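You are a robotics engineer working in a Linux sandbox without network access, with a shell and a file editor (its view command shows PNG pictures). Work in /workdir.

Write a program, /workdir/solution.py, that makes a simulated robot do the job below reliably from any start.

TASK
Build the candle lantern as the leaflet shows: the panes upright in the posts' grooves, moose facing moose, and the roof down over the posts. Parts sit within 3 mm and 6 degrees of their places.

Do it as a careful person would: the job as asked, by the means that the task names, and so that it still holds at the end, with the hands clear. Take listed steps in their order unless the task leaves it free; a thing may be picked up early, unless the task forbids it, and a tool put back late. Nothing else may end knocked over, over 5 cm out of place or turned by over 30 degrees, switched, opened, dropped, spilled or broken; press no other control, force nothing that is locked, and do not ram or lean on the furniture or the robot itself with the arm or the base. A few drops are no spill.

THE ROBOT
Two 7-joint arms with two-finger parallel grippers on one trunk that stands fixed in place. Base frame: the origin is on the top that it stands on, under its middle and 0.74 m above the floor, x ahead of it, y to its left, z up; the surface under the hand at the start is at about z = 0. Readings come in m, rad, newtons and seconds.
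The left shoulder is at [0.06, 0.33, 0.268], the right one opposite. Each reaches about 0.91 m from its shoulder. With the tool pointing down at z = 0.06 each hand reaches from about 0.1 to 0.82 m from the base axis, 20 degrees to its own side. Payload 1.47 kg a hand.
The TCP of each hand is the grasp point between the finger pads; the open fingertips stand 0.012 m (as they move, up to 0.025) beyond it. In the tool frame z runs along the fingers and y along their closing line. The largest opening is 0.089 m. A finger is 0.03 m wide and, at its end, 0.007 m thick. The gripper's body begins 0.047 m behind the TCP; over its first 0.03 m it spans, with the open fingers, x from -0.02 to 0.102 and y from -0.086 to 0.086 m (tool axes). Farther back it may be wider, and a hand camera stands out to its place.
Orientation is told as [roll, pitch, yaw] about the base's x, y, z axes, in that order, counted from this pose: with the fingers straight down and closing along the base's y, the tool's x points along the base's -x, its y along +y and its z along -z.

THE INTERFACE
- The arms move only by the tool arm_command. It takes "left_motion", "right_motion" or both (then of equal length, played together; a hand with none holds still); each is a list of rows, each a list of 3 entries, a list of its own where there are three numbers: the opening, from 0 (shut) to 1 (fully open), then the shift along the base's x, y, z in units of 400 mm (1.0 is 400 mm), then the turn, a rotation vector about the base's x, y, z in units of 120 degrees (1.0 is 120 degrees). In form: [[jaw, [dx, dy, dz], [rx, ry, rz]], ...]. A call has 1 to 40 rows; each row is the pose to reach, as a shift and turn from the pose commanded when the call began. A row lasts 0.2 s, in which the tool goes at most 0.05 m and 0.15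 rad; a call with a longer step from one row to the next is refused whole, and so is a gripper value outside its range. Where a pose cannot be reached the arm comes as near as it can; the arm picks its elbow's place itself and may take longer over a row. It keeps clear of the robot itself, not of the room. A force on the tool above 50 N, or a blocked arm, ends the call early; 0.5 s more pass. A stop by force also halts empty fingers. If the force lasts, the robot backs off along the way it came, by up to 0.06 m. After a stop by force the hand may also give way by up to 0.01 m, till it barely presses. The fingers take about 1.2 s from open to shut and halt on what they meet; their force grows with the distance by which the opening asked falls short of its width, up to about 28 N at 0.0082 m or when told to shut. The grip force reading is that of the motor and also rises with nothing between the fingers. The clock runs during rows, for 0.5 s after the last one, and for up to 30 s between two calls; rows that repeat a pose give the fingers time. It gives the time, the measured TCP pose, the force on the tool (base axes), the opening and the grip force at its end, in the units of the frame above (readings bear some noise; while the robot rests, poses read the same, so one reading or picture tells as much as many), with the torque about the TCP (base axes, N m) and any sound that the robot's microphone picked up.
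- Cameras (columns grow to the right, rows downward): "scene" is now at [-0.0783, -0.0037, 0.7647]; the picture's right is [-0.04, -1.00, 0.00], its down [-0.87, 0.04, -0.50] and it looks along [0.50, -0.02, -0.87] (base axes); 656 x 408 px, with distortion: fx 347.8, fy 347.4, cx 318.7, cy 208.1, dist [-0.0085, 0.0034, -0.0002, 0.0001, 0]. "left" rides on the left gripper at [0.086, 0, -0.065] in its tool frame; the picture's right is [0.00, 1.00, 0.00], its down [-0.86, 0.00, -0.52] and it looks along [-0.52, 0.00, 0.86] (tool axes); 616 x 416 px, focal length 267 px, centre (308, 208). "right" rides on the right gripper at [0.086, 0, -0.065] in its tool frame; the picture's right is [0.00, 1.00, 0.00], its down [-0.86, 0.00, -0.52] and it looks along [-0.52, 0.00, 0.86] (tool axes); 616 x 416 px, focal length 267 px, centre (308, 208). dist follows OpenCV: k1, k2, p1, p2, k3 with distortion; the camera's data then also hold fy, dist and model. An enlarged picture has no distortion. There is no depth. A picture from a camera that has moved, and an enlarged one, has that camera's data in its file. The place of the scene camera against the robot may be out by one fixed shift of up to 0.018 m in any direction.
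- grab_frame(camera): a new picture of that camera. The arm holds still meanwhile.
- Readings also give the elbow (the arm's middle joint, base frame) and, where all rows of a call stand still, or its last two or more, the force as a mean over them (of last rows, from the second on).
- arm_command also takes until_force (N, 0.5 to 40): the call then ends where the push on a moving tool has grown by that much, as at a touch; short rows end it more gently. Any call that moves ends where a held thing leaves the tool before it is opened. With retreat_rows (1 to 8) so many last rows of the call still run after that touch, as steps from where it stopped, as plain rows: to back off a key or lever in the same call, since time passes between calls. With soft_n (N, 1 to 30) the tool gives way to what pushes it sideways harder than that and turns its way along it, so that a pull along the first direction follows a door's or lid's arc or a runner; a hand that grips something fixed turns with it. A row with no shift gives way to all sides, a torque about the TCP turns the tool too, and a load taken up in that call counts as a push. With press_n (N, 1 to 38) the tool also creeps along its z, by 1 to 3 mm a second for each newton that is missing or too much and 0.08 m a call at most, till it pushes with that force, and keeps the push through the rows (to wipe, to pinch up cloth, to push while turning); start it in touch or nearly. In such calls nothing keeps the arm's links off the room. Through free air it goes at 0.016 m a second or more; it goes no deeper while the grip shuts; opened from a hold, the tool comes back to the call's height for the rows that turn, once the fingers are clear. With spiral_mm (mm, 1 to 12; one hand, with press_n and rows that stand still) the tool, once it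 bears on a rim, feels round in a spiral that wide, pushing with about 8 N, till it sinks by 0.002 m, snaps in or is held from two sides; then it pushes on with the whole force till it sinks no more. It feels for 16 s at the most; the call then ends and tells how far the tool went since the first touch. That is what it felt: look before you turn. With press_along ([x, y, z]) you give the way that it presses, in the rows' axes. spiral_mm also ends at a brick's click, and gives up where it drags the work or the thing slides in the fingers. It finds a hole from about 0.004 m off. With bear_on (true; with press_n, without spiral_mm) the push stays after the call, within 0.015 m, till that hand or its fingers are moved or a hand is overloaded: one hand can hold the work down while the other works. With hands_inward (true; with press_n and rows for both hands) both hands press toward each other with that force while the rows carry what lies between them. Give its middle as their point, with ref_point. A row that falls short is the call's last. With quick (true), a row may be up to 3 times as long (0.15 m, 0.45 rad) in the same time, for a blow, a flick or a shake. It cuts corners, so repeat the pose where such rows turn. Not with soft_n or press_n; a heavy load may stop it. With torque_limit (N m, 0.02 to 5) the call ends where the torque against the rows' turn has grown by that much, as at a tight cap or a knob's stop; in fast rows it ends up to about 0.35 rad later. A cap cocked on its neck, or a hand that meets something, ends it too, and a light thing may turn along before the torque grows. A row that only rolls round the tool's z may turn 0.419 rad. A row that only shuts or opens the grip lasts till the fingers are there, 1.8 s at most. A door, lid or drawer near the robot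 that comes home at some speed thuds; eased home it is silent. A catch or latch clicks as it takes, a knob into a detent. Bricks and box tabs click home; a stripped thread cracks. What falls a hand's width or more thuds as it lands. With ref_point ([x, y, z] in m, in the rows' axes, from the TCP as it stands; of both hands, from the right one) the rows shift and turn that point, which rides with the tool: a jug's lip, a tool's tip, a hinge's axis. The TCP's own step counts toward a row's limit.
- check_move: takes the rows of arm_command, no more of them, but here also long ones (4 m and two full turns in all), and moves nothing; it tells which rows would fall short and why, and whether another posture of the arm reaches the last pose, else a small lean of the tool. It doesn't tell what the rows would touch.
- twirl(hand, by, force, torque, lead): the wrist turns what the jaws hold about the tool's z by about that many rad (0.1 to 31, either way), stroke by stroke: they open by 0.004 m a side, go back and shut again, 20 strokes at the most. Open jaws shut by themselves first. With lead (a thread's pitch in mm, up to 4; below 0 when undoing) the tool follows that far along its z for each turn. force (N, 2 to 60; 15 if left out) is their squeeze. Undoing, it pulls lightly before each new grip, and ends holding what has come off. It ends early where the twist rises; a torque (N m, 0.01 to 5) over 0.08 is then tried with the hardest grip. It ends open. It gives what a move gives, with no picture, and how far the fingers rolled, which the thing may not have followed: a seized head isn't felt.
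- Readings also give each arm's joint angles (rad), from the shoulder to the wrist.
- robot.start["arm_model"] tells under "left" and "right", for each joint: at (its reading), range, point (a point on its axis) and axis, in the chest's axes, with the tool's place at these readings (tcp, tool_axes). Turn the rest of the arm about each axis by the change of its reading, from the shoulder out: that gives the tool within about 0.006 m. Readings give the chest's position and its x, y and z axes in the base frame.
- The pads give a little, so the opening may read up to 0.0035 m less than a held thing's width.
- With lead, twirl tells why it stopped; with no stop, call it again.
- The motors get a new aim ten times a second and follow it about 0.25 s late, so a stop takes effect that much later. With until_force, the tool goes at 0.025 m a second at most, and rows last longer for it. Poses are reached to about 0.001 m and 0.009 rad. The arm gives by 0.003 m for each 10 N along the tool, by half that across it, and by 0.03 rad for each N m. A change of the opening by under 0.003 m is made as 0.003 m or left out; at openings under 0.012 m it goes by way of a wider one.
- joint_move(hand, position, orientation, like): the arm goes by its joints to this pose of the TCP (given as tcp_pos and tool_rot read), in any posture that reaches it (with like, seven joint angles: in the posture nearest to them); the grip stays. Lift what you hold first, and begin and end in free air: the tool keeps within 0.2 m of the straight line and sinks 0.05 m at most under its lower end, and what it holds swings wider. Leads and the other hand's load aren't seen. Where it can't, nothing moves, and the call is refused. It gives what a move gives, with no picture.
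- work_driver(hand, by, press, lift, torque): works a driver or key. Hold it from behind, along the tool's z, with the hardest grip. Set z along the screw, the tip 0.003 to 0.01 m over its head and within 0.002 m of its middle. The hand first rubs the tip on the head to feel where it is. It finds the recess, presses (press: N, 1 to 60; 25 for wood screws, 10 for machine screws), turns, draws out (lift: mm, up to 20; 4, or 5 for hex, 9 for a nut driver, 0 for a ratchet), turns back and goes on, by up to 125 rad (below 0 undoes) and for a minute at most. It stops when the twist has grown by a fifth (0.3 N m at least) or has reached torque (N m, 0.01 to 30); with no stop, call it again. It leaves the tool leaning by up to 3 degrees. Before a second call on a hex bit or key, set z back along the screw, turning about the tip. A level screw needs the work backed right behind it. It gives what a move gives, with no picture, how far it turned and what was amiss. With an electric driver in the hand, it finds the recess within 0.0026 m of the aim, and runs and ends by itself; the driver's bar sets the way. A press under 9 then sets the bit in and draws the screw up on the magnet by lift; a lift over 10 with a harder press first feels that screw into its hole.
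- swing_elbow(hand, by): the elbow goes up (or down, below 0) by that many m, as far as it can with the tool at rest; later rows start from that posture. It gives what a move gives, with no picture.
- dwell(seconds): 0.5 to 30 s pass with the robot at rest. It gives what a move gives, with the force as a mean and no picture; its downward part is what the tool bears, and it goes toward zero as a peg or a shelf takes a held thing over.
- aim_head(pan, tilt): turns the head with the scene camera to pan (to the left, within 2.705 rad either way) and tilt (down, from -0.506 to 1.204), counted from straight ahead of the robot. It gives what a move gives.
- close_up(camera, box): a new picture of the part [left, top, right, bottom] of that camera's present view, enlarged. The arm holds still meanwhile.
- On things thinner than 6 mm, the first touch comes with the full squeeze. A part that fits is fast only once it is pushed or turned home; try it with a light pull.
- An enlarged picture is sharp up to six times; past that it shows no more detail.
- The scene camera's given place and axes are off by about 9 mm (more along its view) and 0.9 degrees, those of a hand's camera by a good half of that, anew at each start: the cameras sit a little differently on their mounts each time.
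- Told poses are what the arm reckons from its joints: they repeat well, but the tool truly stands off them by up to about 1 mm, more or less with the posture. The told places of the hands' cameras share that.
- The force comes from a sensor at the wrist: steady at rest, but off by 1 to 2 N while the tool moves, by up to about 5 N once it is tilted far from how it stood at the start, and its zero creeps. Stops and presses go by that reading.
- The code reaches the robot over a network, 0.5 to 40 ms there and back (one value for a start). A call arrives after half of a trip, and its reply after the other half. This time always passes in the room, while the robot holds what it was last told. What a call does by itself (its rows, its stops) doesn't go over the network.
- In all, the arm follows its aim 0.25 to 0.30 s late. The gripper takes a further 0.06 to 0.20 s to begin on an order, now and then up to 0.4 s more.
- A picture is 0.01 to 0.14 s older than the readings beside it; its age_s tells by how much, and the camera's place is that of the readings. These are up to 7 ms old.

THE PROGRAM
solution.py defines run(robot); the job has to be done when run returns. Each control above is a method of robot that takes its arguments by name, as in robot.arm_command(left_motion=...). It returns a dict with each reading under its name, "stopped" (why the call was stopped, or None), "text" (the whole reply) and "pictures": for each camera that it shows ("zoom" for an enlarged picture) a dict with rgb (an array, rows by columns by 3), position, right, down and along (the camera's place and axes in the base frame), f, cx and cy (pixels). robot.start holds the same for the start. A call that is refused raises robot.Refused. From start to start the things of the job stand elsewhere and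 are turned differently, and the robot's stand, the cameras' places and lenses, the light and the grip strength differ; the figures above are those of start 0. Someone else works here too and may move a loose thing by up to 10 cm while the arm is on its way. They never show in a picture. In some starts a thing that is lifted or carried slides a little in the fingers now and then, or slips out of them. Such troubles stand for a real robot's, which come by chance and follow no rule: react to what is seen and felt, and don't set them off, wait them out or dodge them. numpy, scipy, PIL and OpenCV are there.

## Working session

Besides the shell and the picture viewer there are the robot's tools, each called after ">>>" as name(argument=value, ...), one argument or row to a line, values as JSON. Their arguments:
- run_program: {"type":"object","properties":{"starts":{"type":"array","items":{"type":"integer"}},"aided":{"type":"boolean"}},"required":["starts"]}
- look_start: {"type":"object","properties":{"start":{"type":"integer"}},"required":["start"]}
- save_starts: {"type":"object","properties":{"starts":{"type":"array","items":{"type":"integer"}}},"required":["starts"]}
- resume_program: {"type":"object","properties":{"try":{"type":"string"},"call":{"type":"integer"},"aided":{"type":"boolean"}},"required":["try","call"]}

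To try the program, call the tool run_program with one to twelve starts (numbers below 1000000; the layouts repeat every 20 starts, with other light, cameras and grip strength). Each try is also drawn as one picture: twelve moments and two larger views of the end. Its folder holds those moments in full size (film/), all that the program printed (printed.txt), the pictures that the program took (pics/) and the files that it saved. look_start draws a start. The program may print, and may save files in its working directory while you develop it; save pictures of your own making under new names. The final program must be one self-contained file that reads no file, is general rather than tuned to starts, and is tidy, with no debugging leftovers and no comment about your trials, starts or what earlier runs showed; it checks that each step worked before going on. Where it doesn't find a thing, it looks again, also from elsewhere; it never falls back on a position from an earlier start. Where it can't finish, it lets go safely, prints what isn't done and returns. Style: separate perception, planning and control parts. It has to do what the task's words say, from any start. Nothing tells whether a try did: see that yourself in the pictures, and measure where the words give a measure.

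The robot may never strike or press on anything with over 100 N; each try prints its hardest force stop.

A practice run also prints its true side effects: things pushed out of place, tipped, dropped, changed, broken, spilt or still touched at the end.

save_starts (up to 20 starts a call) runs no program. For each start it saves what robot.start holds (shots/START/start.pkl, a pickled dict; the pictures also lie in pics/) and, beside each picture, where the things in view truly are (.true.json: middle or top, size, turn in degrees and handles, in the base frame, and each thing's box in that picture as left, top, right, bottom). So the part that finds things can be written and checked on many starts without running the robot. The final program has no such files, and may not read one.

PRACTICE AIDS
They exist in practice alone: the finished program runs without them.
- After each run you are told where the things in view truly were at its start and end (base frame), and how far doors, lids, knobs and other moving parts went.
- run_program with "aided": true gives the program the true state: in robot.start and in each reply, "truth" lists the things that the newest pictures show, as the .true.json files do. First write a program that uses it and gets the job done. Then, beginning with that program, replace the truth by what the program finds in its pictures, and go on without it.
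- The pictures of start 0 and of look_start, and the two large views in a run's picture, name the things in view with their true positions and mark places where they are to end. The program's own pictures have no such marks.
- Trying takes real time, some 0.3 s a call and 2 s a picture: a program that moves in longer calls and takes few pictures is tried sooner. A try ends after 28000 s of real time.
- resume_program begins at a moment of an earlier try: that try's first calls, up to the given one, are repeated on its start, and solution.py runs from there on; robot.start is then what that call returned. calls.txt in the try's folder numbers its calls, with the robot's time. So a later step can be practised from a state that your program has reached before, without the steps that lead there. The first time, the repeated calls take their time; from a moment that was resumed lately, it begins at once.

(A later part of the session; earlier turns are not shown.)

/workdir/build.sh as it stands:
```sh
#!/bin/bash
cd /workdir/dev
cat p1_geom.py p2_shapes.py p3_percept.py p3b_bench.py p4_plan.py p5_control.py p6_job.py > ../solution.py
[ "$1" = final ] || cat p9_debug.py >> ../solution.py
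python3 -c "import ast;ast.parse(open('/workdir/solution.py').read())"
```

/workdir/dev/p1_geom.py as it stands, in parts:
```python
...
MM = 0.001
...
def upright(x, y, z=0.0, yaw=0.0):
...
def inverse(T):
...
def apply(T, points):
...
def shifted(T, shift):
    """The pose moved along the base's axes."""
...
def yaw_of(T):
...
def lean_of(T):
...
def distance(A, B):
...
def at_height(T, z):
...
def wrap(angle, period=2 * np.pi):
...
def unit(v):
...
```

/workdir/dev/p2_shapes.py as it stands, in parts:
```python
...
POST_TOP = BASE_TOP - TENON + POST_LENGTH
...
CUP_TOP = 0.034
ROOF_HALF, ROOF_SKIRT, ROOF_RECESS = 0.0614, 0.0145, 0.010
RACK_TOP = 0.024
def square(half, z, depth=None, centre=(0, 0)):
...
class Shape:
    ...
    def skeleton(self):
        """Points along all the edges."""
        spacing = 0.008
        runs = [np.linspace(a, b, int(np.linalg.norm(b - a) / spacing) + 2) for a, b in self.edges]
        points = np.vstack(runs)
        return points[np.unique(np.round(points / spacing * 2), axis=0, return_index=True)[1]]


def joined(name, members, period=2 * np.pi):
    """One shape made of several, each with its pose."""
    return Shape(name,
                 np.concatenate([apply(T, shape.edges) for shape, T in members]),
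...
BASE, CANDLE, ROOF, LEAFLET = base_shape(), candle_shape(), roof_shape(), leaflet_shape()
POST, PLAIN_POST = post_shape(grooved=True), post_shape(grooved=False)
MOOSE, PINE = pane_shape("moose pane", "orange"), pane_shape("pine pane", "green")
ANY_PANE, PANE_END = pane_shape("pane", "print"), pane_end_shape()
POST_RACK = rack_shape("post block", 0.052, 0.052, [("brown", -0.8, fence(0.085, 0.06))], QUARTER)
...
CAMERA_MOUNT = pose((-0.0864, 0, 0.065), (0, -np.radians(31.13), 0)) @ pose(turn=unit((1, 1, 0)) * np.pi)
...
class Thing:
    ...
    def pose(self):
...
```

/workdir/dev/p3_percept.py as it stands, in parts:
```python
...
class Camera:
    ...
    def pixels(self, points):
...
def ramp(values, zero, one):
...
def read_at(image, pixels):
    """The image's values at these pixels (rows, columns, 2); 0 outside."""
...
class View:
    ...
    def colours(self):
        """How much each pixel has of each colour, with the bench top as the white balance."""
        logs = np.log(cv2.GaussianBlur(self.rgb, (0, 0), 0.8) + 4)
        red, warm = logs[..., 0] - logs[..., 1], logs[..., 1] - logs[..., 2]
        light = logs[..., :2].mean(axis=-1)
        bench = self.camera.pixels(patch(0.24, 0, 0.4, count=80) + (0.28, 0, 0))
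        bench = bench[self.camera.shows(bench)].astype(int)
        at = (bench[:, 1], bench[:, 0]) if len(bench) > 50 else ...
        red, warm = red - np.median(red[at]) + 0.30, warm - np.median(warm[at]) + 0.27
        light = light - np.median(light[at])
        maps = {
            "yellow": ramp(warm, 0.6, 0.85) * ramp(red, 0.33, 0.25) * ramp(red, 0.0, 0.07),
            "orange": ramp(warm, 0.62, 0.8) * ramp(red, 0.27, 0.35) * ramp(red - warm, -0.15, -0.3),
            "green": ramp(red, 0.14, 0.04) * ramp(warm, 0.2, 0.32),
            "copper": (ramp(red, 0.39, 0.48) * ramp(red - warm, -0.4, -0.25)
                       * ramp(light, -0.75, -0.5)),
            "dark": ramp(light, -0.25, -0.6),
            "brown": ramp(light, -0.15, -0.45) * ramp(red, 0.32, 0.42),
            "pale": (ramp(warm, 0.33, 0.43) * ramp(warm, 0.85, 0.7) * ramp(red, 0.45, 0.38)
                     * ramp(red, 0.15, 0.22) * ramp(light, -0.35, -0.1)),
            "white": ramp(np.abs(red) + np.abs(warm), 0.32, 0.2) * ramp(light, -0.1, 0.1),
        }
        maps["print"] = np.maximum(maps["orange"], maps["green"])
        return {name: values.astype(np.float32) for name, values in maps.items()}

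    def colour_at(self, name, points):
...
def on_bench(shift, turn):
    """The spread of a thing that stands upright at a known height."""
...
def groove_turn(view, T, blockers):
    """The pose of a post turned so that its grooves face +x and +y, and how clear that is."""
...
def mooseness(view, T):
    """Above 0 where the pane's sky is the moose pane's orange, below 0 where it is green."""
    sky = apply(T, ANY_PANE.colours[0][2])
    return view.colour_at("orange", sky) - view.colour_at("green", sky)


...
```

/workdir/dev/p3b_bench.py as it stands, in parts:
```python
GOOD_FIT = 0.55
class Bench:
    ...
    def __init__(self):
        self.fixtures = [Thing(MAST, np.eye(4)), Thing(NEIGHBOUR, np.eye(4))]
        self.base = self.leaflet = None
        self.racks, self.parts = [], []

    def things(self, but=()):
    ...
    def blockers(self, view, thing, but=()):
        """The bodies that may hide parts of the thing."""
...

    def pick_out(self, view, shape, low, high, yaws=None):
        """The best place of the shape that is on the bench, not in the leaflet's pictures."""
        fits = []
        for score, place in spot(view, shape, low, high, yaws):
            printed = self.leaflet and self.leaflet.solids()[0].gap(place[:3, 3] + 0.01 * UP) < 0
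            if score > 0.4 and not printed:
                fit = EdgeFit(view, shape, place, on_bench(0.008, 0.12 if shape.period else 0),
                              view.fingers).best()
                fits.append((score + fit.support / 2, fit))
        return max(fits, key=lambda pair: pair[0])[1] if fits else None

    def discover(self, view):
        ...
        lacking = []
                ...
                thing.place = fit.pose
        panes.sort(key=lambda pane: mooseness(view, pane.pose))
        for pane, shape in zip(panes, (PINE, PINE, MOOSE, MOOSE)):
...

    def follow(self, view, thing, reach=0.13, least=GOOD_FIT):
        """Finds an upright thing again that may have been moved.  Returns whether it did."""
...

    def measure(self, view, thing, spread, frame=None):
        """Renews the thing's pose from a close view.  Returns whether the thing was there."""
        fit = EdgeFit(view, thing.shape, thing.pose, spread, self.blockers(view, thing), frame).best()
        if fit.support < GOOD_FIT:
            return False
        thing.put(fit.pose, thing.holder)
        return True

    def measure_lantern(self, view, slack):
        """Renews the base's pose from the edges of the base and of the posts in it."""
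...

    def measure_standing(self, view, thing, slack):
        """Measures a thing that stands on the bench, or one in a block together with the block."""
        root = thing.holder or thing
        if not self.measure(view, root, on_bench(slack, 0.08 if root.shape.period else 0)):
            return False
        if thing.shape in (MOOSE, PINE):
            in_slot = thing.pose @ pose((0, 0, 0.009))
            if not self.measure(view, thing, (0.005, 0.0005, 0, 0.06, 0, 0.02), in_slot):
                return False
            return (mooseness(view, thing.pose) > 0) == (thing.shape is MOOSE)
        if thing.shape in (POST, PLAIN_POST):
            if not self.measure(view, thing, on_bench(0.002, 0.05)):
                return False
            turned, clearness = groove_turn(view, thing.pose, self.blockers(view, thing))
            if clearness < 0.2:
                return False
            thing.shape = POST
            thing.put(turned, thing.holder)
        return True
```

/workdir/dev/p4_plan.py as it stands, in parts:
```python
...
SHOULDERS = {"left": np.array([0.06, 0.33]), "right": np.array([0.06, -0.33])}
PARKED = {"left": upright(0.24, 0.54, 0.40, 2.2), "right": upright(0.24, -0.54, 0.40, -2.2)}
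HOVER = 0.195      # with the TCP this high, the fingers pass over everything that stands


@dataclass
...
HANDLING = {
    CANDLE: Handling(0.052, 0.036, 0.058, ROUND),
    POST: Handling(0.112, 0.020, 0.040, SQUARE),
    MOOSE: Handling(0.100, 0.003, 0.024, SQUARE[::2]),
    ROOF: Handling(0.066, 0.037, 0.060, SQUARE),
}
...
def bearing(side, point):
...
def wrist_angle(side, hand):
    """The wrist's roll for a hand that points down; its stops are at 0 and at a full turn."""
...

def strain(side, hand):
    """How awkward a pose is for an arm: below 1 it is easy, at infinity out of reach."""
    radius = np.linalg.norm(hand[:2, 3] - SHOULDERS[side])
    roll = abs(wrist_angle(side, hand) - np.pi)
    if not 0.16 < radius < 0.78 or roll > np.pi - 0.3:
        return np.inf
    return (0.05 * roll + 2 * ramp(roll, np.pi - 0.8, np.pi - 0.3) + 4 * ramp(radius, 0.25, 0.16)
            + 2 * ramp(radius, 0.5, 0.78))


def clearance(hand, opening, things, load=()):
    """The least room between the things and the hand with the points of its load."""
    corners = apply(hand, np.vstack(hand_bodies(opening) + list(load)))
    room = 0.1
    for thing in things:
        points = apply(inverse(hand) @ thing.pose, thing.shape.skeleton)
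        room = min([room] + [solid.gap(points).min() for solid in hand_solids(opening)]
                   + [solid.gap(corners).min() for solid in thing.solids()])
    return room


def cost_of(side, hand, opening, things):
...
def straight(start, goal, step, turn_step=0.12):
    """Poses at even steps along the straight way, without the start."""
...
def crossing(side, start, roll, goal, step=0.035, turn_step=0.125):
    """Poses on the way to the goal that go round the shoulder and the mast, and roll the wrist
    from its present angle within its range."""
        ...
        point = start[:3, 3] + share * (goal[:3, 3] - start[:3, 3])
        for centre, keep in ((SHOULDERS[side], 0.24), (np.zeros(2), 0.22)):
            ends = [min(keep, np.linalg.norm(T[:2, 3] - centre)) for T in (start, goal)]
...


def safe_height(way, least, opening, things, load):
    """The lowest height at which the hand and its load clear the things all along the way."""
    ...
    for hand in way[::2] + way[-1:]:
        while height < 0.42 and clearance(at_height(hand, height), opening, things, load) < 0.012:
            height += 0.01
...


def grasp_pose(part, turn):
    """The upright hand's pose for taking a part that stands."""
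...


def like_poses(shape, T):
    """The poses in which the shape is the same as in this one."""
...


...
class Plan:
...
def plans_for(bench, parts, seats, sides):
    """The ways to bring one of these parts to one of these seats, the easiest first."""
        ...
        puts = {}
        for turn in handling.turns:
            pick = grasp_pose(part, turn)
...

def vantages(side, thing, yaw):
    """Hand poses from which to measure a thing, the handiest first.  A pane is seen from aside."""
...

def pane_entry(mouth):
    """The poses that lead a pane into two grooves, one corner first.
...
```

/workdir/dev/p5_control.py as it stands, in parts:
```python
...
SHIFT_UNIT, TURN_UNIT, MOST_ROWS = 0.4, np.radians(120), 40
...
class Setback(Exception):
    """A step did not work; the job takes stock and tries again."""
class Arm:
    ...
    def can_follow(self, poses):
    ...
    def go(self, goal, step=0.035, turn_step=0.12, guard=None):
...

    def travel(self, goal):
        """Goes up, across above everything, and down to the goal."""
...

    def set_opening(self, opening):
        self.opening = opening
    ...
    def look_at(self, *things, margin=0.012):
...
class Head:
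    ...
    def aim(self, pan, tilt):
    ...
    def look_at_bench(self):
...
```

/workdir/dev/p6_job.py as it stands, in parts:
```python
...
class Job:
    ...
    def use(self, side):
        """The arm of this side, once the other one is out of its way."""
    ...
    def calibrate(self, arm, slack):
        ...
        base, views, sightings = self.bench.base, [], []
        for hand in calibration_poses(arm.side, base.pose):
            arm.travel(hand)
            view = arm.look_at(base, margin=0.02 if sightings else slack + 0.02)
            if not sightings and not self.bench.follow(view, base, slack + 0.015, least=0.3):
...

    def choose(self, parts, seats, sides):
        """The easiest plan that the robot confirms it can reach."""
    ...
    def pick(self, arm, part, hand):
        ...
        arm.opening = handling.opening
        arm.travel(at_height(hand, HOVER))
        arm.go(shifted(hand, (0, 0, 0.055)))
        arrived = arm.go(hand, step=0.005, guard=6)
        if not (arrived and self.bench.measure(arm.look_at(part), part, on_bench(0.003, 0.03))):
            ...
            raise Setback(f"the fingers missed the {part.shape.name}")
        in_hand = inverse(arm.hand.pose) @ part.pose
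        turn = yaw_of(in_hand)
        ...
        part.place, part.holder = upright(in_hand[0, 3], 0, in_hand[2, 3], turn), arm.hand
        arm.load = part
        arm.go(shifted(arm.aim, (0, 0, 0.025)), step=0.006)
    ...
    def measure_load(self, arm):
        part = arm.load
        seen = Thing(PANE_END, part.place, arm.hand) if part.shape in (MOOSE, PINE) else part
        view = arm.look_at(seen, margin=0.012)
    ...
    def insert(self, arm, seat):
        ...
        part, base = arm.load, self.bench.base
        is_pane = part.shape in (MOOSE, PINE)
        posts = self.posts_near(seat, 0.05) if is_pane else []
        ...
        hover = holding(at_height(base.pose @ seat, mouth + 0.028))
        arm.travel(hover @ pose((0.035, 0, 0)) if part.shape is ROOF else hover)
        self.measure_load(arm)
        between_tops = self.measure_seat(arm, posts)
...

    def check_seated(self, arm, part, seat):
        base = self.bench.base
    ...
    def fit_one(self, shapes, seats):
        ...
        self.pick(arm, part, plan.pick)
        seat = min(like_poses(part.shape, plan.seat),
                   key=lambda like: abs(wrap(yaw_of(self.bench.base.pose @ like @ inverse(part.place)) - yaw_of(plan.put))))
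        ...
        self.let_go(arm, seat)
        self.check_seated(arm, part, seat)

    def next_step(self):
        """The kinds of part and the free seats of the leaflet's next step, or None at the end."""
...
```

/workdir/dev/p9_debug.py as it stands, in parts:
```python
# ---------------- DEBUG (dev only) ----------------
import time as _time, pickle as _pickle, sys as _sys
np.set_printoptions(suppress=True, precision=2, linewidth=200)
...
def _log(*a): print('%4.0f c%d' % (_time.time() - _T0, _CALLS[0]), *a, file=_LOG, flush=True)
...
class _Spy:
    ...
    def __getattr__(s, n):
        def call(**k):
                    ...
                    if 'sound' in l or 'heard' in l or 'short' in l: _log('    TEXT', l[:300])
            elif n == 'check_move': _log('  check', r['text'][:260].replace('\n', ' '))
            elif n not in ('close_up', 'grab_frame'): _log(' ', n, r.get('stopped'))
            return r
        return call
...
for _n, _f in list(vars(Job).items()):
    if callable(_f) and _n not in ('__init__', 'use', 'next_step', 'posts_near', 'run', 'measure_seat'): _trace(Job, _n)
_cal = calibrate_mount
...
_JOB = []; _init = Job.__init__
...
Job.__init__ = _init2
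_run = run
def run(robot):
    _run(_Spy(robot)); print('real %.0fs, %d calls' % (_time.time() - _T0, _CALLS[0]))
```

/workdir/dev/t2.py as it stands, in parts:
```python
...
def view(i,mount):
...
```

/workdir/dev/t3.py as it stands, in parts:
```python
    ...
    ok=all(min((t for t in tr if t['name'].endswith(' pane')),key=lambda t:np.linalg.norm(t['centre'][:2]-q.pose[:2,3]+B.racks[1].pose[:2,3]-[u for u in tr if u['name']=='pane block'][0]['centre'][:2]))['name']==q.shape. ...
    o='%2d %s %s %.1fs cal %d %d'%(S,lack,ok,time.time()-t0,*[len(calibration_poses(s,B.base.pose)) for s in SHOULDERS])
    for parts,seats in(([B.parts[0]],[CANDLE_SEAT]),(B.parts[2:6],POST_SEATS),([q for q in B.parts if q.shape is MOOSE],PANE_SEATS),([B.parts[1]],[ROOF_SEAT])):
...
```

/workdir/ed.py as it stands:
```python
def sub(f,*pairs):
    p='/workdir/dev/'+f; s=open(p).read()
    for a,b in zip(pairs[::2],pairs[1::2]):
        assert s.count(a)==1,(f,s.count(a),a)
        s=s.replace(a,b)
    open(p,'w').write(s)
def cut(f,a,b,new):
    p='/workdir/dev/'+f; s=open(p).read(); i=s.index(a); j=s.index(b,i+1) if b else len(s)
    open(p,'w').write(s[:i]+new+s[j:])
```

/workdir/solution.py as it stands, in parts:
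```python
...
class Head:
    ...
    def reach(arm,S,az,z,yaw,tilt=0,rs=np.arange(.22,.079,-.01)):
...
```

```bash
cd /workdir; python3 - <<'EOF'
from ed import *
sub('p2_shapes.py','0.0614, 0.0145, 0.010','0.0614, 0.0145, 0.012')
sub('p3_percept.py','''        maps["print"] = np.maximum(maps["orange"], maps["green"])
''','''        maps["print"] = np.maximum(maps["orange"], maps["green"])
        maps["redness"] = red
''','''    sky = apply(T, ANY_PANE.colours[0][2])
    return view.colour_at("orange", sky) - view.colour_at("green", sky)
''','''    sky = view.camera.pixels(apply(T, ANY_PANE.colours[0][2]))
    return float(np.median(read_at(view.colours["redness"], sky[None]))) - 0.28
''')
cut('p3b_bench.py','        panes.sort(key','    def follow','''        self.prints = {pane: mooseness(view, pane.pose) for pane in panes}
        self.name_panes()
        return lacking

    def name_panes(self):
        """The two reddest panes are the moose."""
        for pane, shape in zip(sorted(self.prints, key=self.prints.get), (PINE, PINE, MOOSE, MOOSE)):
            pane.shape = shape

''')
sub('p3b_bench.py','''        self.racks, self.parts = [], []
''','''        self.racks, self.parts, self.prints = [], [], {}
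''')
cut('p3b_bench.py','    def measure_standing',None,'''    def measure_standing(self, view, thing, slack):
        """Measures a thing that stands on the bench, or one in a block together with the block."""
        if thing.holder is None:
            return self.measure(view, thing, on_bench(slack, 0.08 if thing.shape.period else 0))
        rack_seen = self.measure(view, thing.holder, on_bench(slack, 0.08), least=0.62)
        if thing.shape in PANES:
            spread = (0.005, 0.0005 if rack_seen else 0.004, 0, 0.06, 0, 0.02)
            if not self.measure(view, thing, spread, thing.pose @ pose((0, 0, 0.009))):
                return False
            self.prints[thing] += 4 * mooseness(view, thing.pose)
            self.name_panes()
            return True
        if not self.measure(view, thing, on_bench(0.002 if rack_seen else 0.005, 0.05)):
            return False
        turned, clearness = groove_turn(view, thing.pose, self.blockers(view, thing))
        if clearness < 0.2:
            return False
        thing.shape = POST
        thing.put(turned, thing.holder)
        return True
''')
sub('p3b_bench.py','def measure(self, view, thing, spread, frame=None):','def measure(self, view, thing, spread, frame=None, least=GOOD_FIT):',
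'''        if fit.support < GOOD_FIT:
            return False
        thing.put''','''        if fit.support < least:
            return False
        thing.put''')
sub('p2_shapes.py','''ANY_PANE, PANE_END =''','''PANES = (MOOSE, PINE)
ANY_PANE, PANE_END =''')

# ---- planning
sub('p4_plan.py','''HOVER = 0.195      # with the TCP this high, the fingers pass over everything that stands
''','''HOVER = 0.195      # with the TCP this high, the fingers pass over everything that stands
LEANS = (0.0, 0.35, -0.35)    # of the hand about its closing line, for places close to a shoulder
''')
cut('p4_plan.py','def strain','def clearance','''def strain(side, hand):
    """How awkward a pose is for an arm: below 1 it is easy, at infinity out of reach."""
    tcp, wrist = apply(hand, [(0, 0, 0), (0, 0, 0.2)])[:, :2]
    own, other = (min(np.linalg.norm(wrist - shoulder), np.linalg.norm(tcp - shoulder) + 0.06)
                  for shoulder in (SHOULDERS[side], SHOULDERS[side] * (1, -1)))
    roll = abs(wrist_angle(side, hand) - np.pi)
    if not 0.125 < own < 0.78 or other < 0.125 or roll > np.pi - 0.3:
        return np.inf
    return (0.05 * roll + 2 * ramp(roll, np.pi - 0.8, np.pi - 0.3) + 4 * ramp(own, 0.23, 0.14)
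            + 2 * ramp(own, 0.5, 0.78) + 5 * ramp(other, 0.24, 0.13) + 4 * lean_of(hand))


''')
sub('p4_plan.py','''    for thing in things:
        points = apply(inverse(hand) @ thing.pose, thing.shape.skeleton)
''','''    for thing in things:
        if distance(hand, thing.pose) > thing.shape.radius + 0.3:
            continue
        points = apply(inverse(hand) @ thing.pose, thing.shape.skeleton)
''','''for centre, keep in ((SHOULDERS[side], 0.24), (np.zeros(2), 0.22)):''',
'''for centre, keep in ((SHOULDERS["left"], 0.24), (SHOULDERS["right"], 0.24), (np.zeros(2), 0.22)):''',
'go round the shoulder and','go round the shoulders and',
'things, load) < 0.012:','things, load) < 0.022:')
sub('p2_shapes.py','''        return points[np.unique(np.round(points / spacing * 2), axis=0, return_index=True)[1]]
''','''        return points[np.unique(np.round(points / spacing * 2), axis=0, return_index=True)[1]]

    @cached_property
    def radius(self):
        return np.linalg.norm(self.edges, axis=-1).max()
''')
cut('p4_plan.py','def grasp_pose','def like_poses','''def hand_on(shape, turn, lean):
    """The hand's pose on a part, in the part's frame."""
    return upright(0, 0, HANDLING[shape].height, turn) @ pose(turn=(0, lean, 0))


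def straightened(T):
    """The pose of a standing part once the fingers have set it upright on its foot."""
    return upright(*apply(T, (0, 0, 0.009))[:2], T[2, 3], yaw_of(T))


def in_fingers(shape, T):
    """The pose, in the hand's frame, that a part at T takes as the pads square it up."""
    across = T[1, :3] * (1, 1, 0)
    if shape not in (CANDLE, ROOF):
        across *= np.abs(across) == np.abs(across).max()
    T = pose(turn=np.cross(T[:3, :3] @ unit(across), (0, 1, 0))) @ T
    T = shifted(T, (0, -T[1, 3], 0))
    return max(like_poses(shape, T), key=lambda like: like[0, 0]) if shape in PANES else T


''')
cut('p4_plan.py','        for turn in handling.turns:','def vantages','''        for turn, lean in itertools.product(handling.turns, LEANS):
            pick = straightened(part.pose) @ hand_on(part.shape, turn, lean)
            cost = cost_of(side, pick, handling.opening, others)
            if not np.isfinite(cost):
                continue
            for number, seat in enumerate(seats):
                for like in like_poses(part.shape, seat):
                    put = bench.base.pose @ like @ hand_on(part.shape, turn, lean)
                    key = number, round(yaw_of(put), 2), lean
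                    if key not in puts:
                        puts[key] = cost_of(side, put, handling.opening, others)
                    roll = abs(wrist_angle(side, pick) - wrist_angle(side, put))
                    plans.append(Plan(cost + puts[key] + 0.05 * roll + 0.5 * sides.index(side),
                                      side, part, pick, like, put))
    return sorted((plan for plan in plans if np.isfinite(plan.cost)), key=lambda plan: plan.cost)


''')
cut('p4_plan.py','def vantages','def pane_entry','''def easiest(side, choices):
    """The hand poses of these (extra cost, pose) pairs that seem in reach, the easiest first."""
    costs = [extra + strain(side, hand) + 5 * ramp(np.linalg.norm(apply(hand, (-0.04, 0, 0))[:2]), 0.22, 0.12)
             for extra, hand in choices]
    return [choices[k][1] for k in np.argsort(costs) if np.isfinite(costs[k])]


def vantages(side, thing, yaw):
    """Hand poses from which to measure a thing, the handiest first.  A pane is seen from outside."""
    lowest = max(HOVER, thing.points()[:, 2].max() + 0.06)
    choices = []
    for turn, back, up in itertools.product(np.arange(-6, 6) * np.pi / 6, (0.03, 0.08), (0, 0.06)):
        hand = upright(*thing.pose[:2, 3], lowest + up, yaw + turn) @ pose((-back, 0, 0))
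        extra = 0.4 * abs(turn) + 2 * back + up
        if thing.shape in PANES and thing.holder:
            outward = thing.pose[:3, 1] * np.sign(thing.pose[:3, 1] @ (thing.pose - thing.holder.pose)[:3, 3])
            hand = shifted(hand, 0.06 * outward * (1, 1, 0))
            aside = (hand @ CAMERA_MOUNT - thing.pose)[:3, 3] @ outward
            extra += 1.5 * ramp(aside, 0.11, 0.04) + 9 * (abs(aside) < 0.04)
        choices.append((extra, hand))
    return easiest(side, choices)


def calibration_poses(side, base):
    """For each of five stances round the base, near and far and off the middle, some hand poses."""
    stances = ((0.36, 0.03, 0.08), (HOVER, 0.0, -0.06), (0.36, 0.03, -0.08), (HOVER, 0.0, 0.06), (HOVER, 0.02, 0))
    for roll, (height, back, aside) in zip(np.linspace(1.0, 2 * np.pi - 1.0, 5), stances):
        choices = []
        for turn, more, flip in itertools.product(np.arange(-3, 4) * 0.25, (0, 0.04, -0.04), (1, 0, -1)):
            hand = upright(*base[:2, 3], height, bearing(side, base[:3, 3]) + roll + turn)
            choices.append((abs(turn) + 8 * abs(more) + 0.3 * (1 - flip),
                            hand @ pose((-back - more, flip * aside, 0))))
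        yield easiest(side, choices)


''')

# ---- control
cut('p5_control.py','    def travel','    def set_opening','''    def can_work_at(self, *hands):
        """Whether the arm gets to these poses, one after the other, with some room to spare."""
        way, roll = [self.aim], self.roll
        for hand in hands:
            above = at_height(hand, 0.28)
            way += crossing(self.side, way[-1], roll, above, 0.15, 0.7)
            way += [shifted(hand, shift) for shift in square(0.005, 0)] + [above]
            roll = wrist_angle(self.side, above)
        return self.can_follow(way[1:])

    def way_to(self, goal):
        """A way up, across above everything and down to the goal; None if the arm has none."""
        load = [apply(self.load.place, self.load.shape.skeleton[::3])] if self.load else []
        things = self.bench.things(but=[self.load] + self.bench.fixtures[:1])
        hangs = max((self.aim[2, 3] - apply(self.aim, points)[:, 2].min() for points in load), default=0)
        least = safe_height(crossing(self.side, self.aim, self.roll, goal), max(HOVER, POST_TOP + 0.028 + hangs),
                            round(self.width, 3), things, load)
        for height in (least, least + 0.08):
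            way = [self.aim]
            if self.aim[2, 3] < height - 2 * MM:
                way += straight(self.aim, at_height(self.aim, height), 0.035)
                way += way[-1:]
            way += crossing(self.side, way[-1], self.roll, at_height(goal, max(height, goal[2, 3])))
            if distance(way[-1], goal) > 0.1 * MM:
                way += way[-1:] + straight(way[-1], goal, 0.025)
            if self.can_follow(way[:0:-(len(way) // MOST_ROWS + 1)][::-1]):
                return way[1:]
        return None

    def visit(self, choices):
        """Goes to the first of these poses that the arm can reach.  Returns whether there was one."""
        for goal in choices[:12]:
            way = self.way_to(goal)
            if way:
                self.follow(way)
                if distance(self.hand.pose, goal) < 0.01:
                    return True
        return False

    def travel(self, goal):
        if not self.visit([goal]):
            raise Setback(f"the {self.side} arm finds no way")

    def park(self):
        if distance(self.aim, PARKED[self.side]) > 0.02:
            self.travel(PARKED[self.side])

''')

# ---- job
sub('p6_job.py','''        for hand in calibration_poses(arm.side, base.pose):
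            arm.travel(hand)
''','''        for choices in calibration_poses(arm.side, base.pose):
            if not arm.visit(choices):
                continue
''')
cut('p6_job.py','    def choose','    def pick','''    def choose(self, parts, seats):
        """The easiest plan that the robot confirms it can reach."""
        sides = sorted(SHOULDERS, key=lambda side: side != self.busy)
        out_of_reach, tried = set(), 0
        for plan in plans_for(self.bench, parts, seats, sides):
            ends = {(plan.side, hand.round(2).tobytes()): hand for hand in (plan.pick + 1, plan.put + 1)}
            if out_of_reach & ends.keys():
                continue
            arm = self.use(plan.side)
            if arm.can_work_at(plan.pick, plan.put):
                return plan
            out_of_reach |= {key for key, hand in ends.items() if not arm.can_work_at(hand - 1)}
            tried += 1
            if tried > 60:
                break
        raise Setback(f"no way to reach the {parts[0].shape.name}")

    def inspect(self, arm, thing, yaw, measure):
        """Looks at a thing from close by, if need be from a second side, till `measure` accepts the
        picture.  Returns whether it did."""
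        choices = vantages(arm.side, thing, yaw)
        for _ in range(2):
            if not arm.visit(choices):
                break
            if measure(arm.look_at(thing, thing.holder or thing, margin=0.02)):
                return True
            choices = [hand for hand in choices if abs(wrap(yaw_of(hand) - yaw_of(arm.aim))) > 0.9]
        return False

''')
cut('p6_job.py','        in_hand = inverse(arm.hand.pose) @ part.pose','        arm.load = part','''        part.place, part.holder = in_fingers(part.shape, inverse(arm.hand.pose) @ part.pose), arm.hand
''')
sub('p6_job.py','''        arm.travel(at_height(hand, HOVER))
        arm.go(shifted(hand, (0, 0, 0.055)))
''','''        arm.travel(shifted(hand, (0, 0, 0.055)))
''','if part.shape in (MOOSE, PINE) else part','if part.shape in PANES else part','is_pane = part.shape in (MOOSE, PINE)','is_pane = part.shape in PANES',
'''        arm.travel(hover @ pose((0.035, 0, 0)) if part.shape is ROOF else hover)
''','''        aside = [shifted(hover, step * unit(hover[:3, 0] * (1, 1, 0))) for step in (0.035, 0.02)]
        if not arm.visit(aside * (part.shape is ROOF) + [hover]):
            raise Setback(f"no way to bring the {part.shape.name}")
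''')
cut('p6_job.py','    def check_seated','        seat = min(like','''    def is_seated(self, view, part):
        seat = part.place
        self.bench.measure_lantern(view, 0.006)
        seen = self.bench.measure(view, part, (0.002, 0.002, 0, 0.02, 0.02, 0.04 if part.shape.period else 0))
        part.place = seat
        return seen

    def fit_one(self, shapes, seats):
        parts = [part for part in self.bench.parts if part.shape in shapes and part.holder is not self.bench.base]
        plan = self.choose(parts, seats)
        arm, part = self.use(plan.side), plan.part
        arm.opening = HANDLING[part.shape].opening
        if not self.inspect(arm, part, yaw_of(plan.pick), lambda view: self.bench.measure_standing(view, part, 0.012)):
            raise Setback(f"the {part.shape.name} is not where it was seen")
        if part.shape not in shapes:
            raise Setback("that pane shows the other picture")
        plan = self.choose([part], seats)
        arm = self.use(plan.side)
        self.pick(arm, part, plan.pick)
''')
sub('p6_job.py','''        self.check_seated(arm, part, seat)
''','''        if not self.inspect(arm, part, yaw_of(arm.aim), lambda view: self.is_seated(view, part)):
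            raise Setback(f"the {part.shape.name} is not in its seat")
''')
sub('p9_debug.py',"'posts_near', 'run', 'measure_seat'","'posts_near', 'run', 'measure_seat', 'is_seated'",
"""            elif n == 'check_move': _log('  check', r['text'][:260].replace('\\n', ' '))""",
"""            elif n == 'check_move':
                if 'fall short' in r['text']: _log('  check', _re.sub(r'row [0-9, ]+ ', '', r['text'][:400].replace('\\n', ' '))[:200])""",
"import time as _time,","import re as _re, time as _time,",
"""    _run(_Spy(robot)); print(""","""    _run(_Spy(robot))
    if _SNAP: _snapshot(robot)
    print(""",
"_run = run\n","""_SNAP = True
def _snapshot(robot):
    job = _JOB[0]
    if not job.next_step(): return
    v = job.head.look_at_bench()
    _pickle.dump(dict(rgb=v.rgb.astype(np.uint8), cam=(v.camera.pose, v.camera.f, v.camera.centre, v.camera.size), things=[(t.shape.name, t.pose) for t in job.bench.things()]), open('end.pkl', 'wb'))
_run = run
""")
EOF
./build.sh; sed -i 's/len(calibration_poses(s,B.base.pose))/sum(bool(c) for c in calibration_poses(s,B.base.pose))/; s/o+=. %s %.2f room %.0f %.1fs.%(pl\[0\].side\[0\],pl\[0\].cost,/o+=" %s %.2f l%.1f room %.0f %.1fs"%(pl[0].side[0],pl[0].cost,lean_of(pl[0].pick),/' dev/t3.py; python3 dev/t3.py
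```

```text
 0 [] True 0.8s cal 5 5 | cand 539 l 1.47 l0.0 room 24 0.3s | post 1504 l 3.68 l0.0 room 8 0.8s | moos 112 r 0.64 l0.0 room 24 0.2s | roof 88 r 1.41 l0.0 room 42 0.1s
 1 [] True 0.8s cal 5 5 | cand 771 l 1.46 l0.0 room 22 0.4s | post 1276 l 3.68 l0.0 room 8 0.7s | moos 112 r 0.63 l0.0 room 24 0.1s | roof 68 l 0.91 l0.0 room 55 0.1s
 2 [] True 0.7s cal 5 5 | cand 784 l 3.05 l0.0 room 38 0.4s | post 1219 l 3.66 l0.0 room 8 0.6s | moos 140 l 0.63 l0.0 room 21 0.1s | roof 44 l 3.07 l0.0 room 25 0.1s
20 [] True 0.7s cal 5 5 | cand 462 l 1.76 l0.0 room 20 0.3s | post 1536 l 3.69 l0.0 room 8 0.7s | moos 112 r 0.64 l0.0 room 24 0.1s | roof 88 r 2.29 l0.0 room 38 0.1s
21 [] True 0.7s cal 5 5 | cand 900 l 1.36 l0.0 room 24 0.4s | post 1245 l 3.68 l0.0 room 8 0.7s | moos 112 r 0.63 l0.0 room 24 0.1s | roof 72 l 0.78 l0.0 room 57 0.1s
 3 [] True 0.9s cal 5 5 | cand 124 l 9.77 l0.0 room 8 0.3s | post 1349 l 3.70 l0.0 room 8 0.7s | moos 148 l 0.31 l0.0 room 21 0.2s | roof 64 r 3.99 l0.0 room 25 0.1s
 4 [] True 0.9s cal 5 5 | cand 1807 l 1.25 l0.0 room 26 0.5s | post 1044 l 3.68 l0.0 room 8 0.7s | moos 152 r 0.66 l0.0 room 24 0.2s | roof 64 l 2.71 l0.0 room 46 0.1s
 5 [] True 0.8s cal 5 5 | cand 1312 l 4.99 l0.0 room 38 0.4s | post 1392 l 3.70 l0.0 room 8 0.7s | moos 138 r 0.66 l0.0 room 24 0.2s | roof 88 l 0.08 l0.0 room 71 0.1s
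 6 [] True 0.8s cal 5 5 | cand 2772 l 1.61 l0.0 room 65 0.5s | post 848 l 3.64 l0.0 room 8 0.6s | moos 130 r 0.70 l0.0 room 24 0.2s | roof 60 l 2.55 l0.0 room 80 0.0s
 7 [] True 0.9s cal 5 5 | cand 752 l 1.86 l0.0 room 20 0.5s | post 934 l 3.65 l0.0 room 8 0.6s | moos 109 l 0.65 l0.0 room 21 0.2s | roof 38 l 2.81 l0.0 room 37 0.1s
 8 [] True 0.9s cal 5 5 | cand 2024 l 1.29 l0.0 room 25 0.5s | post 1062 l 3.65 l0.0 room 8 0.7s | moos 134 l 0.51 l0.0 room 21 0.2s | roof 51 l 0.29 l0.0 room 25 0.1s
 9 [] True 0.8s cal 5 5 | cand 785 r 4.04 l0.0 room 12 0.4s | post 1124 l 3.65 l0.0 room 8 0.6s | moos 114 l 0.62 l0.0 room 21 0.1s | roof 54 l 1.24 l0.0 room 47 0.1s
```

```bash
cd /workdir; python3 - <<'EOF'
from ed import *
sub('p6_job.py','ends = {(plan.side, hand.round(2).tobytes()): hand for hand in (plan.pick + 1, plan.put + 1)}','ends = {(plan.side, *hand.round(2).flat): hand for hand in (plan.pick, plan.put)}','arm.can_work_at(hand - 1)','arm.can_work_at(hand)')
EOF
./build.sh
```

```text
(no output)
```

>>> run_program(
  starts=[2,3,4,7,8,9],
  aided=true,
)

```text
start 2: the program ran to its end; ended at 413 s after 325 calls; force stops 0; side effects: none; picture: runs/013_start2/film.png
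truly, at the start (base frame, m): lantern base middle [0.173, 0.182, 0.017], turned 53.0 degrees; pillar candle middle [0.432, 0.108, 0.03], turned -107.0 degrees; grooved post middle [0.371, 0.268, 0.075], turned -75.0 degrees; grooved post middle [0.429, 0.283, 0.075], turned 15.0 degrees; grooved post middle [0.386, 0.21, 0.075], turned 15.0 degrees; grooved post middle [0.444, 0.225, 0.075], turned -165.0 degrees; moose pane middle [0.326, -0.146, 0.062], turned -80.0 degrees; pine pane middle [0.344, -0.245, 0.062], turned -80.0 degrees; moose pane middle [0.398, -0.235, 0.062], turned -80.0 degrees; pine pane middle [0.381, -0.137, 0.062], turned -80.0 degrees; copper roof middle [0.195, -0.164, 0.035], turned 145.0 degrees; post block middle [0.408, 0.247, 0.012], turned -75.0 degrees; lantern leaflet middle [0.609, 0.003, 0.133], turned -89.0 degrees; pane block middle [0.362, -0.191, 0.012], turned -80.0 degrees; end plate middle [0.451, 0.502, 0.071], turned -90.0 degrees; filter pad middle [0.451, 0.537, 0.071], turned -90.0 degrees
truly, at the end (base frame, m): lantern base middle [0.173, 0.182, 0.017], turned 53.0 degrees; pillar candle middle [0.173, 0.182, 0.052], turned -114.0 degrees; grooved post middle [0.164, 0.247, 0.073], turned 52.0 degrees; grooved post middle [0.183, 0.118, 0.073], turned -127.0 degrees; grooved post middle [0.108, 0.173, 0.073], turned 144.0 degrees; grooved post middle [0.237, 0.191, 0.073], turned -37.0 degrees; moose pane middle [0.21, 0.155, 0.078], turned -127.0 degrees; pine pane middle [0.146, 0.146, 0.078], turned -37.0 degrees; copper roof middle [0.173, 0.183, 0.16], turned 53.0 degrees; pressure gauge middle [0.276, 0.64, 0.021], turned -90.0 degrees; filter pad middle [0.451, 0.537, 0.071], turned -90.0 degrees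; hollow frame middle [0.451, 0.572, 0.071], turned -90.0 degrees; end plate middle [0.451, 0.502, 0.071], turned -90.0 degrees; filter pad middle [0.451, 0.607, 0.071], turned -90.0 degrees; waffle plate middle [0.451, 0.642, 0.071], turned 90.0 degrees; filter pad middle [0.451, 0.677, 0.071], turned -90.0 degrees
real 475s, 325 calls

start 3: the program ran to its end; ended at 388 s after 317 calls; force stops 0; side effects: none; picture: runs/013_start3/film.png
truly, at the start (base frame, m): lantern base middle [0.369, 0.071, 0.017], turned -180.0 degrees; pillar candle middle [0.223, 0.361, 0.03], turned -104.0 degrees; grooved post middle [0.282, 0.262, 0.075], turned -92.0 degrees; grooved post middle [0.342, 0.26, 0.075], turned -2.0 degrees; grooved post middle [0.28, 0.202, 0.075], turned -2.0 degrees; grooved post middle [0.34, 0.2, 0.075], turned 178.0 degrees; moose pane middle [0.347, -0.122, 0.062], turned -87.0 degrees; pine pane middle [0.353, -0.222, 0.062], turned -87.0 degrees; moose pane middle [0.409, -0.218, 0.062], turned -87.0 degrees; pine pane middle [0.402, -0.118, 0.062], turned -87.0 degrees; copper roof middle [0.208, -0.292, 0.035], turned -56.0 degrees; pane block middle [0.378, -0.17, 0.012], turned -87.0 degrees; post block middle [0.311, 0.231, 0.012], turned -92.0 degrees; lantern leaflet middle [0.55, 0.02, 0.133], turned -90.0 degrees; end plate middle [0.351, 0.502, 0.071], turned -90.0 degrees
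truly, at the end (base frame, m): lantern base middle [0.369, 0.071, 0.017], turned -180.0 degrees; pillar candle middle [0.369, 0.071, 0.052], turned -145.0 degrees; grooved post middle [0.324, 0.025, 0.073], turned -178.0 degrees; grooved post middle [0.415, 0.117, 0.073], turned 0.0 degrees; grooved post middle [0.416, 0.025, 0.073], turned -90.0 degrees; grooved post middle [0.323, 0.117, 0.073], turned 91.0 degrees; moose pane middle [0.324, 0.07, 0.078], turned -90.0 degrees; pine pane middle [0.37, 0.026, 0.078], turned 0.0 degrees; moose pane middle [0.416, 0.072, 0.078], turned -90.0 degrees; pine pane middle [0.37, 0.117, 0.078], turned -180.0 degrees; copper roof middle [0.369, 0.071, 0.16], turned 91.0 degrees; filter pad middle [0.351, 0.537, 0.071], turned -90.0 degrees; hollow frame middle [0.351, 0.572, 0.071], turned -90.0 degrees; end plate middle [0.351, 0.502, 0.071], turned -90.0 degrees; filter pad middle [0.351, 0.607, 0.071], turned -90.0 degrees; waffle plate middle [0.351, 0.642, 0.071], turned 90.0 degrees
real 471s, 317 calls

start 4: the program ran to its end; ended at 376 s after 306 calls; force stops 0; side effects: none; picture: runs/013_start4/film.png
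truly, at the start (base frame, m): lantern base middle [0.358, 0.018, 0.017], turned 1.0 degrees; pillar candle middle [0.202, 0.049, 0.03], turned 129.0 degrees; grooved post middle [0.301, 0.231, 0.075], turned -120.0 degrees; grooved post middle [0.353, 0.2, 0.075], turned -30.0 degrees; grooved post middle [0.271, 0.179, 0.075], turned -30.0 degrees; grooved post middle [0.323, 0.149, 0.075], turned 150.0 degrees; moose pane middle [0.394, -0.197, 0.062], turned -93.0 degrees; pine pane middle [0.389, -0.296, 0.062], turned -93.0 degrees; moose pane middle [0.444, -0.299, 0.062], turned -93.0 degrees; pine pane middle [0.45, -0.2, 0.062], turned -93.0 degrees; copper roof middle [0.128, -0.174, 0.035], turned -35.0 degrees; lantern leaflet middle [0.561, 0.122, 0.133], turned -91.0 degrees; pane block middle [0.419, -0.248, 0.012], turned -93.0 degrees; post block middle [0.312, 0.19, 0.012], turned -120.0 degrees
truly, at the end (base frame, m): lantern base middle [0.358, 0.017, 0.017], turned 1.0 degrees; grooved post middle [0.312, -0.029, 0.073], turned 180.0 degrees; grooved post middle [0.405, -0.029, 0.073], turned -90.0 degrees; grooved post middle [0.404, 0.064, 0.073], turned 1.0 degrees; grooved post middle [0.311, 0.063, 0.073], turned 91.0 degrees; moose pane middle [0.312, 0.017, 0.078], turned -90.0 degrees; moose pane middle [0.404, 0.019, 0.078], turned -90.0 degrees; pine pane middle [0.359, -0.028, 0.078], turned 1.0 degrees; copper roof middle [0.359, 0.017, 0.16], turned -89.0 degrees; filter pad middle [0.401, 0.537, 0.071], turned -90.0 degrees; hollow frame middle [0.401, 0.572, 0.071], turned -90.0 degrees; end plate middle [0.401, 0.502, 0.071], turned -90.0 degrees; filter pad middle [0.401, 0.607, 0.071], turned -90.0 degrees; pressure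 gauge middle [0.226, 0.64, 0.021], turned -90.0 degrees; waffle plate middle [0.401, 0.642, 0.071], turned 90.0 degrees; filter pad middle [0.401, 0.677, 0.071], turned -90.0 degrees
real 454s, 306 calls

start 7: the program ran to its end; ended at 399 s after 307 calls; force stops 0; side effects: none; picture: runs/013_start7/film.png
truly, at the start (base frame, m): lantern base middle [0.179, 0.084, 0.017], turned -49.0 degrees; pillar candle middle [0.375, -0.077, 0.03], turned 78.0 degrees; grooved post middle [0.288, 0.336, 0.075], turned -118.0 degrees; grooved post middle [0.341, 0.308, 0.075], turned -28.0 degrees; grooved post middle [0.26, 0.283, 0.075], turned -28.0 degrees; grooved post middle [0.313, 0.255, 0.075], turned 152.0 degrees; moose pane middle [0.27, -0.185, 0.062], turned -82.0 degrees; pine pane middle [0.283, -0.284, 0.062], turned -82.0 degrees; moose pane middle [0.338, -0.276, 0.062], turned -82.0 degrees; pine pane middle [0.325, -0.177, 0.062], turned -82.0 degrees; copper roof middle [0.055, -0.145, 0.035], turned -116.0 degrees; lantern leaflet middle [0.549, 0.052, 0.133], turned -88.0 degrees; post block middle [0.301, 0.296, 0.012], turned -118.0 degrees; pane block middle [0.304, -0.23, 0.012], turned -82.0 degrees; end plate middle [0.351, 0.552, 0.071], turned -90.0 degrees; filter pad middle [0.351, 0.587, 0.071], turned -90.0 degrees
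truly, at the end (base frame, m): lantern base middle [0.179, 0.084, 0.017], turned -49.0 degrees; pillar candle middle [0.18, 0.084, 0.052], turned 77.0 degrees; grooved post middle [0.185, 0.149, 0.073], turned 41.0 degrees; grooved post middle [0.245, 0.079, 0.073], turned -49.0 degrees; grooved post middle [0.115, 0.089, 0.073], turned 129.0 degrees; grooved post middle [0.175, 0.019, 0.073], turned -139.0 degrees; moose pane middle [0.145, 0.054, 0.078], turned -49.0 degrees; pine pane middle [0.21, 0.05, 0.078], turned -139.0 degrees; copper roof middle [0.179, 0.084, 0.16], turned -49.0 degrees; end plate middle [0.351, 0.552, 0.071], turned -90.0 degrees; filter pad middle [0.351, 0.587, 0.071], turned -90.0 degrees; hollow frame middle [0.351, 0.622, 0.071], turned -90.0 degrees; filter pad middle [0.351, 0.657, 0.071], turned -90.0 degrees; waffle plate middle [0.351, 0.692, 0.071], turned 90.0 degrees; filter pad middle [0.351, 0.727, 0.071], turned -90.0 degrees; pressure gauge middle [0.176, 0.69, 0.021], turned -90.0 degrees
setback: the candle is not between the fingers
real 473s, 307 calls

start 8: the program ran to its end; ended at 373 s after 293 calls; force stops 0; side effects: none; picture: runs/013_start8/film.png
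truly, at the start (base frame, m): lantern base middle [0.356, 0.063, 0.017], turned 65.0 degrees; pillar candle middle [0.232, -0.006, 0.03], turned -83.0 degrees; grooved post middle [0.224, 0.258, 0.075], turned -94.0 degrees; grooved post middle [0.284, 0.254, 0.075], turned -4.0 degrees; grooved post middle [0.22, 0.198, 0.075], turned -4.0 degrees; grooved post middle [0.28, 0.194, 0.075], turned 176.0 degrees; moose pane middle [0.355, -0.113, 0.062], turned -97.0 degrees; pine pane middle [0.344, -0.212, 0.062], turned -97.0 degrees; moose pane middle [0.399, -0.218, 0.062], turned -97.0 degrees; pine pane middle [0.411, -0.119, 0.062], turned -97.0 degrees; copper roof middle [0.179, -0.131, 0.035], turned -46.0 degrees; lantern leaflet middle [0.563, -0.044, 0.133], turned -93.0 degrees; pane block middle [0.377, -0.165, 0.012], turned -97.0 degrees; post block middle [0.252, 0.226, 0.012], turned -94.0 degrees; end plate middle [0.401, 0.552, 0.071], turned -90.0 degrees; filter pad middle [0.401, 0.587, 0.071], turned -90.0 degrees
truly, at the end (base frame, m): lantern base middle [0.356, 0.063, 0.017], turned 65.0 degrees; grooved post middle [0.418, 0.086, 0.073], turned -25.0 degrees; grooved post middle [0.379, 0.002, 0.073], turned -115.0 degrees; grooved post middle [0.334, 0.124, 0.073], turned 66.0 degrees; grooved post middle [0.295, 0.04, 0.073], turned 155.0 degrees; moose pane middle [0.376, 0.105, 0.078], turned -25.0 degrees; pine pane middle [0.315, 0.083, 0.078], turned -114.0 degrees; moose pane middle [0.338, 0.022, 0.078], turned -25.0 degrees; pine pane middle [0.399, 0.044, 0.078], turned 65.0 degrees; copper roof middle [0.356, 0.064, 0.16], turned -25.0 degrees; end plate middle [0.401, 0.552, 0.071], turned -90.0 degrees; filter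 pad middle [0.401, 0.587, 0.071], turned -90.0 degrees; hollow frame middle [0.401, 0.622, 0.071], turned -90.0 degrees; filter pad middle [0.401, 0.657, 0.071], turned -90.0 degrees; pressure gauge middle [0.226, 0.69, 0.021], turned -90.0 degrees; waffle plate middle [0.401, 0.692, 0.071], turned 90.0 degrees
real 442s, 293 calls

start 9: the program ran to its end; ended at 358 s after 271 calls; force stops 0; side effects: cl pane3 is still touched; picture: runs/013_start9/film.png
truly, at the start (base frame, m): lantern base middle [0.36, 0.062, 0.017], turned 53.0 degrees; pillar candle middle [0.505, -0.142, 0.03], turned 119.0 degrees; grooved post middle [0.258, 0.252, 0.075], turned -82.0 degrees; grooved post middle [0.318, 0.26, 0.075], turned 8.0 degrees; grooved post middle [0.267, 0.192, 0.075], turned 8.0 degrees; grooved post middle [0.326, 0.201, 0.075], turned -172.0 degrees; moose pane middle [0.34, -0.179, 0.062], turned -104.0 degrees; pine pane middle [0.316, -0.277, 0.062], turned -104.0 degrees; moose pane middle [0.371, -0.29, 0.062], turned -104.0 degrees; pine pane middle [0.394, -0.192, 0.062], turned -104.0 degrees; copper roof middle [0.171, -0.174, 0.035], turned 125.0 degrees; pane block middle [0.355, -0.235, 0.012], turned -104.0 degrees; post block middle [0.292, 0.226, 0.012], turned -82.0 degrees; lantern leaflet middle [0.65, 0.02, 0.133], turned -90.0 degrees; end plate middle [0.451, 0.502, 0.071], turned -90.0 degrees; filter pad middle [0.451, 0.537, 0.071], turned -90.0 degrees
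truly, at the end (base frame, m): lantern base middle [0.36, 0.062, 0.017], turned 53.0 degrees; pillar candle middle [0.36, 0.063, 0.052], turned 67.0 degrees; grooved post middle [0.295, 0.054, 0.073], turned 143.0 degrees; grooved post middle [0.351, 0.127, 0.073], turned 53.0 degrees; grooved post middle [0.425, 0.071, 0.073], turned -37.0 degrees; grooved post middle [0.368, -0.002, 0.073], turned -128.0 degrees; moose pane middle [0.324, 0.091, 0.078], turned -129.0 degrees; pine pane middle [0.315, -0.276, 0.062], turned -104.0 degrees; moose pane middle [0.397, 0.035, 0.078], turned -126.0 degrees; pine pane middle [0.239, -0.542, 0.352], turned -126.0 degrees; copper roof middle [0.171, -0.174, 0.035], turned 125.0 degrees; pressure gauge middle [0.276, 0.64, 0.021], turned -90.0 degrees; filter pad middle [0.451, 0.537, 0.071], turned -90.0 degrees; hollow frame middle [0.451, 0.572, 0.071], turned -90.0 degrees; end plate middle [0.451, 0.502, 0.071], turned -90.0 degrees; filter pad middle [0.451, 0.607, 0.071], turned -90.0 degrees
setback: the pine pane does not go in
real 455s, 271 calls
```

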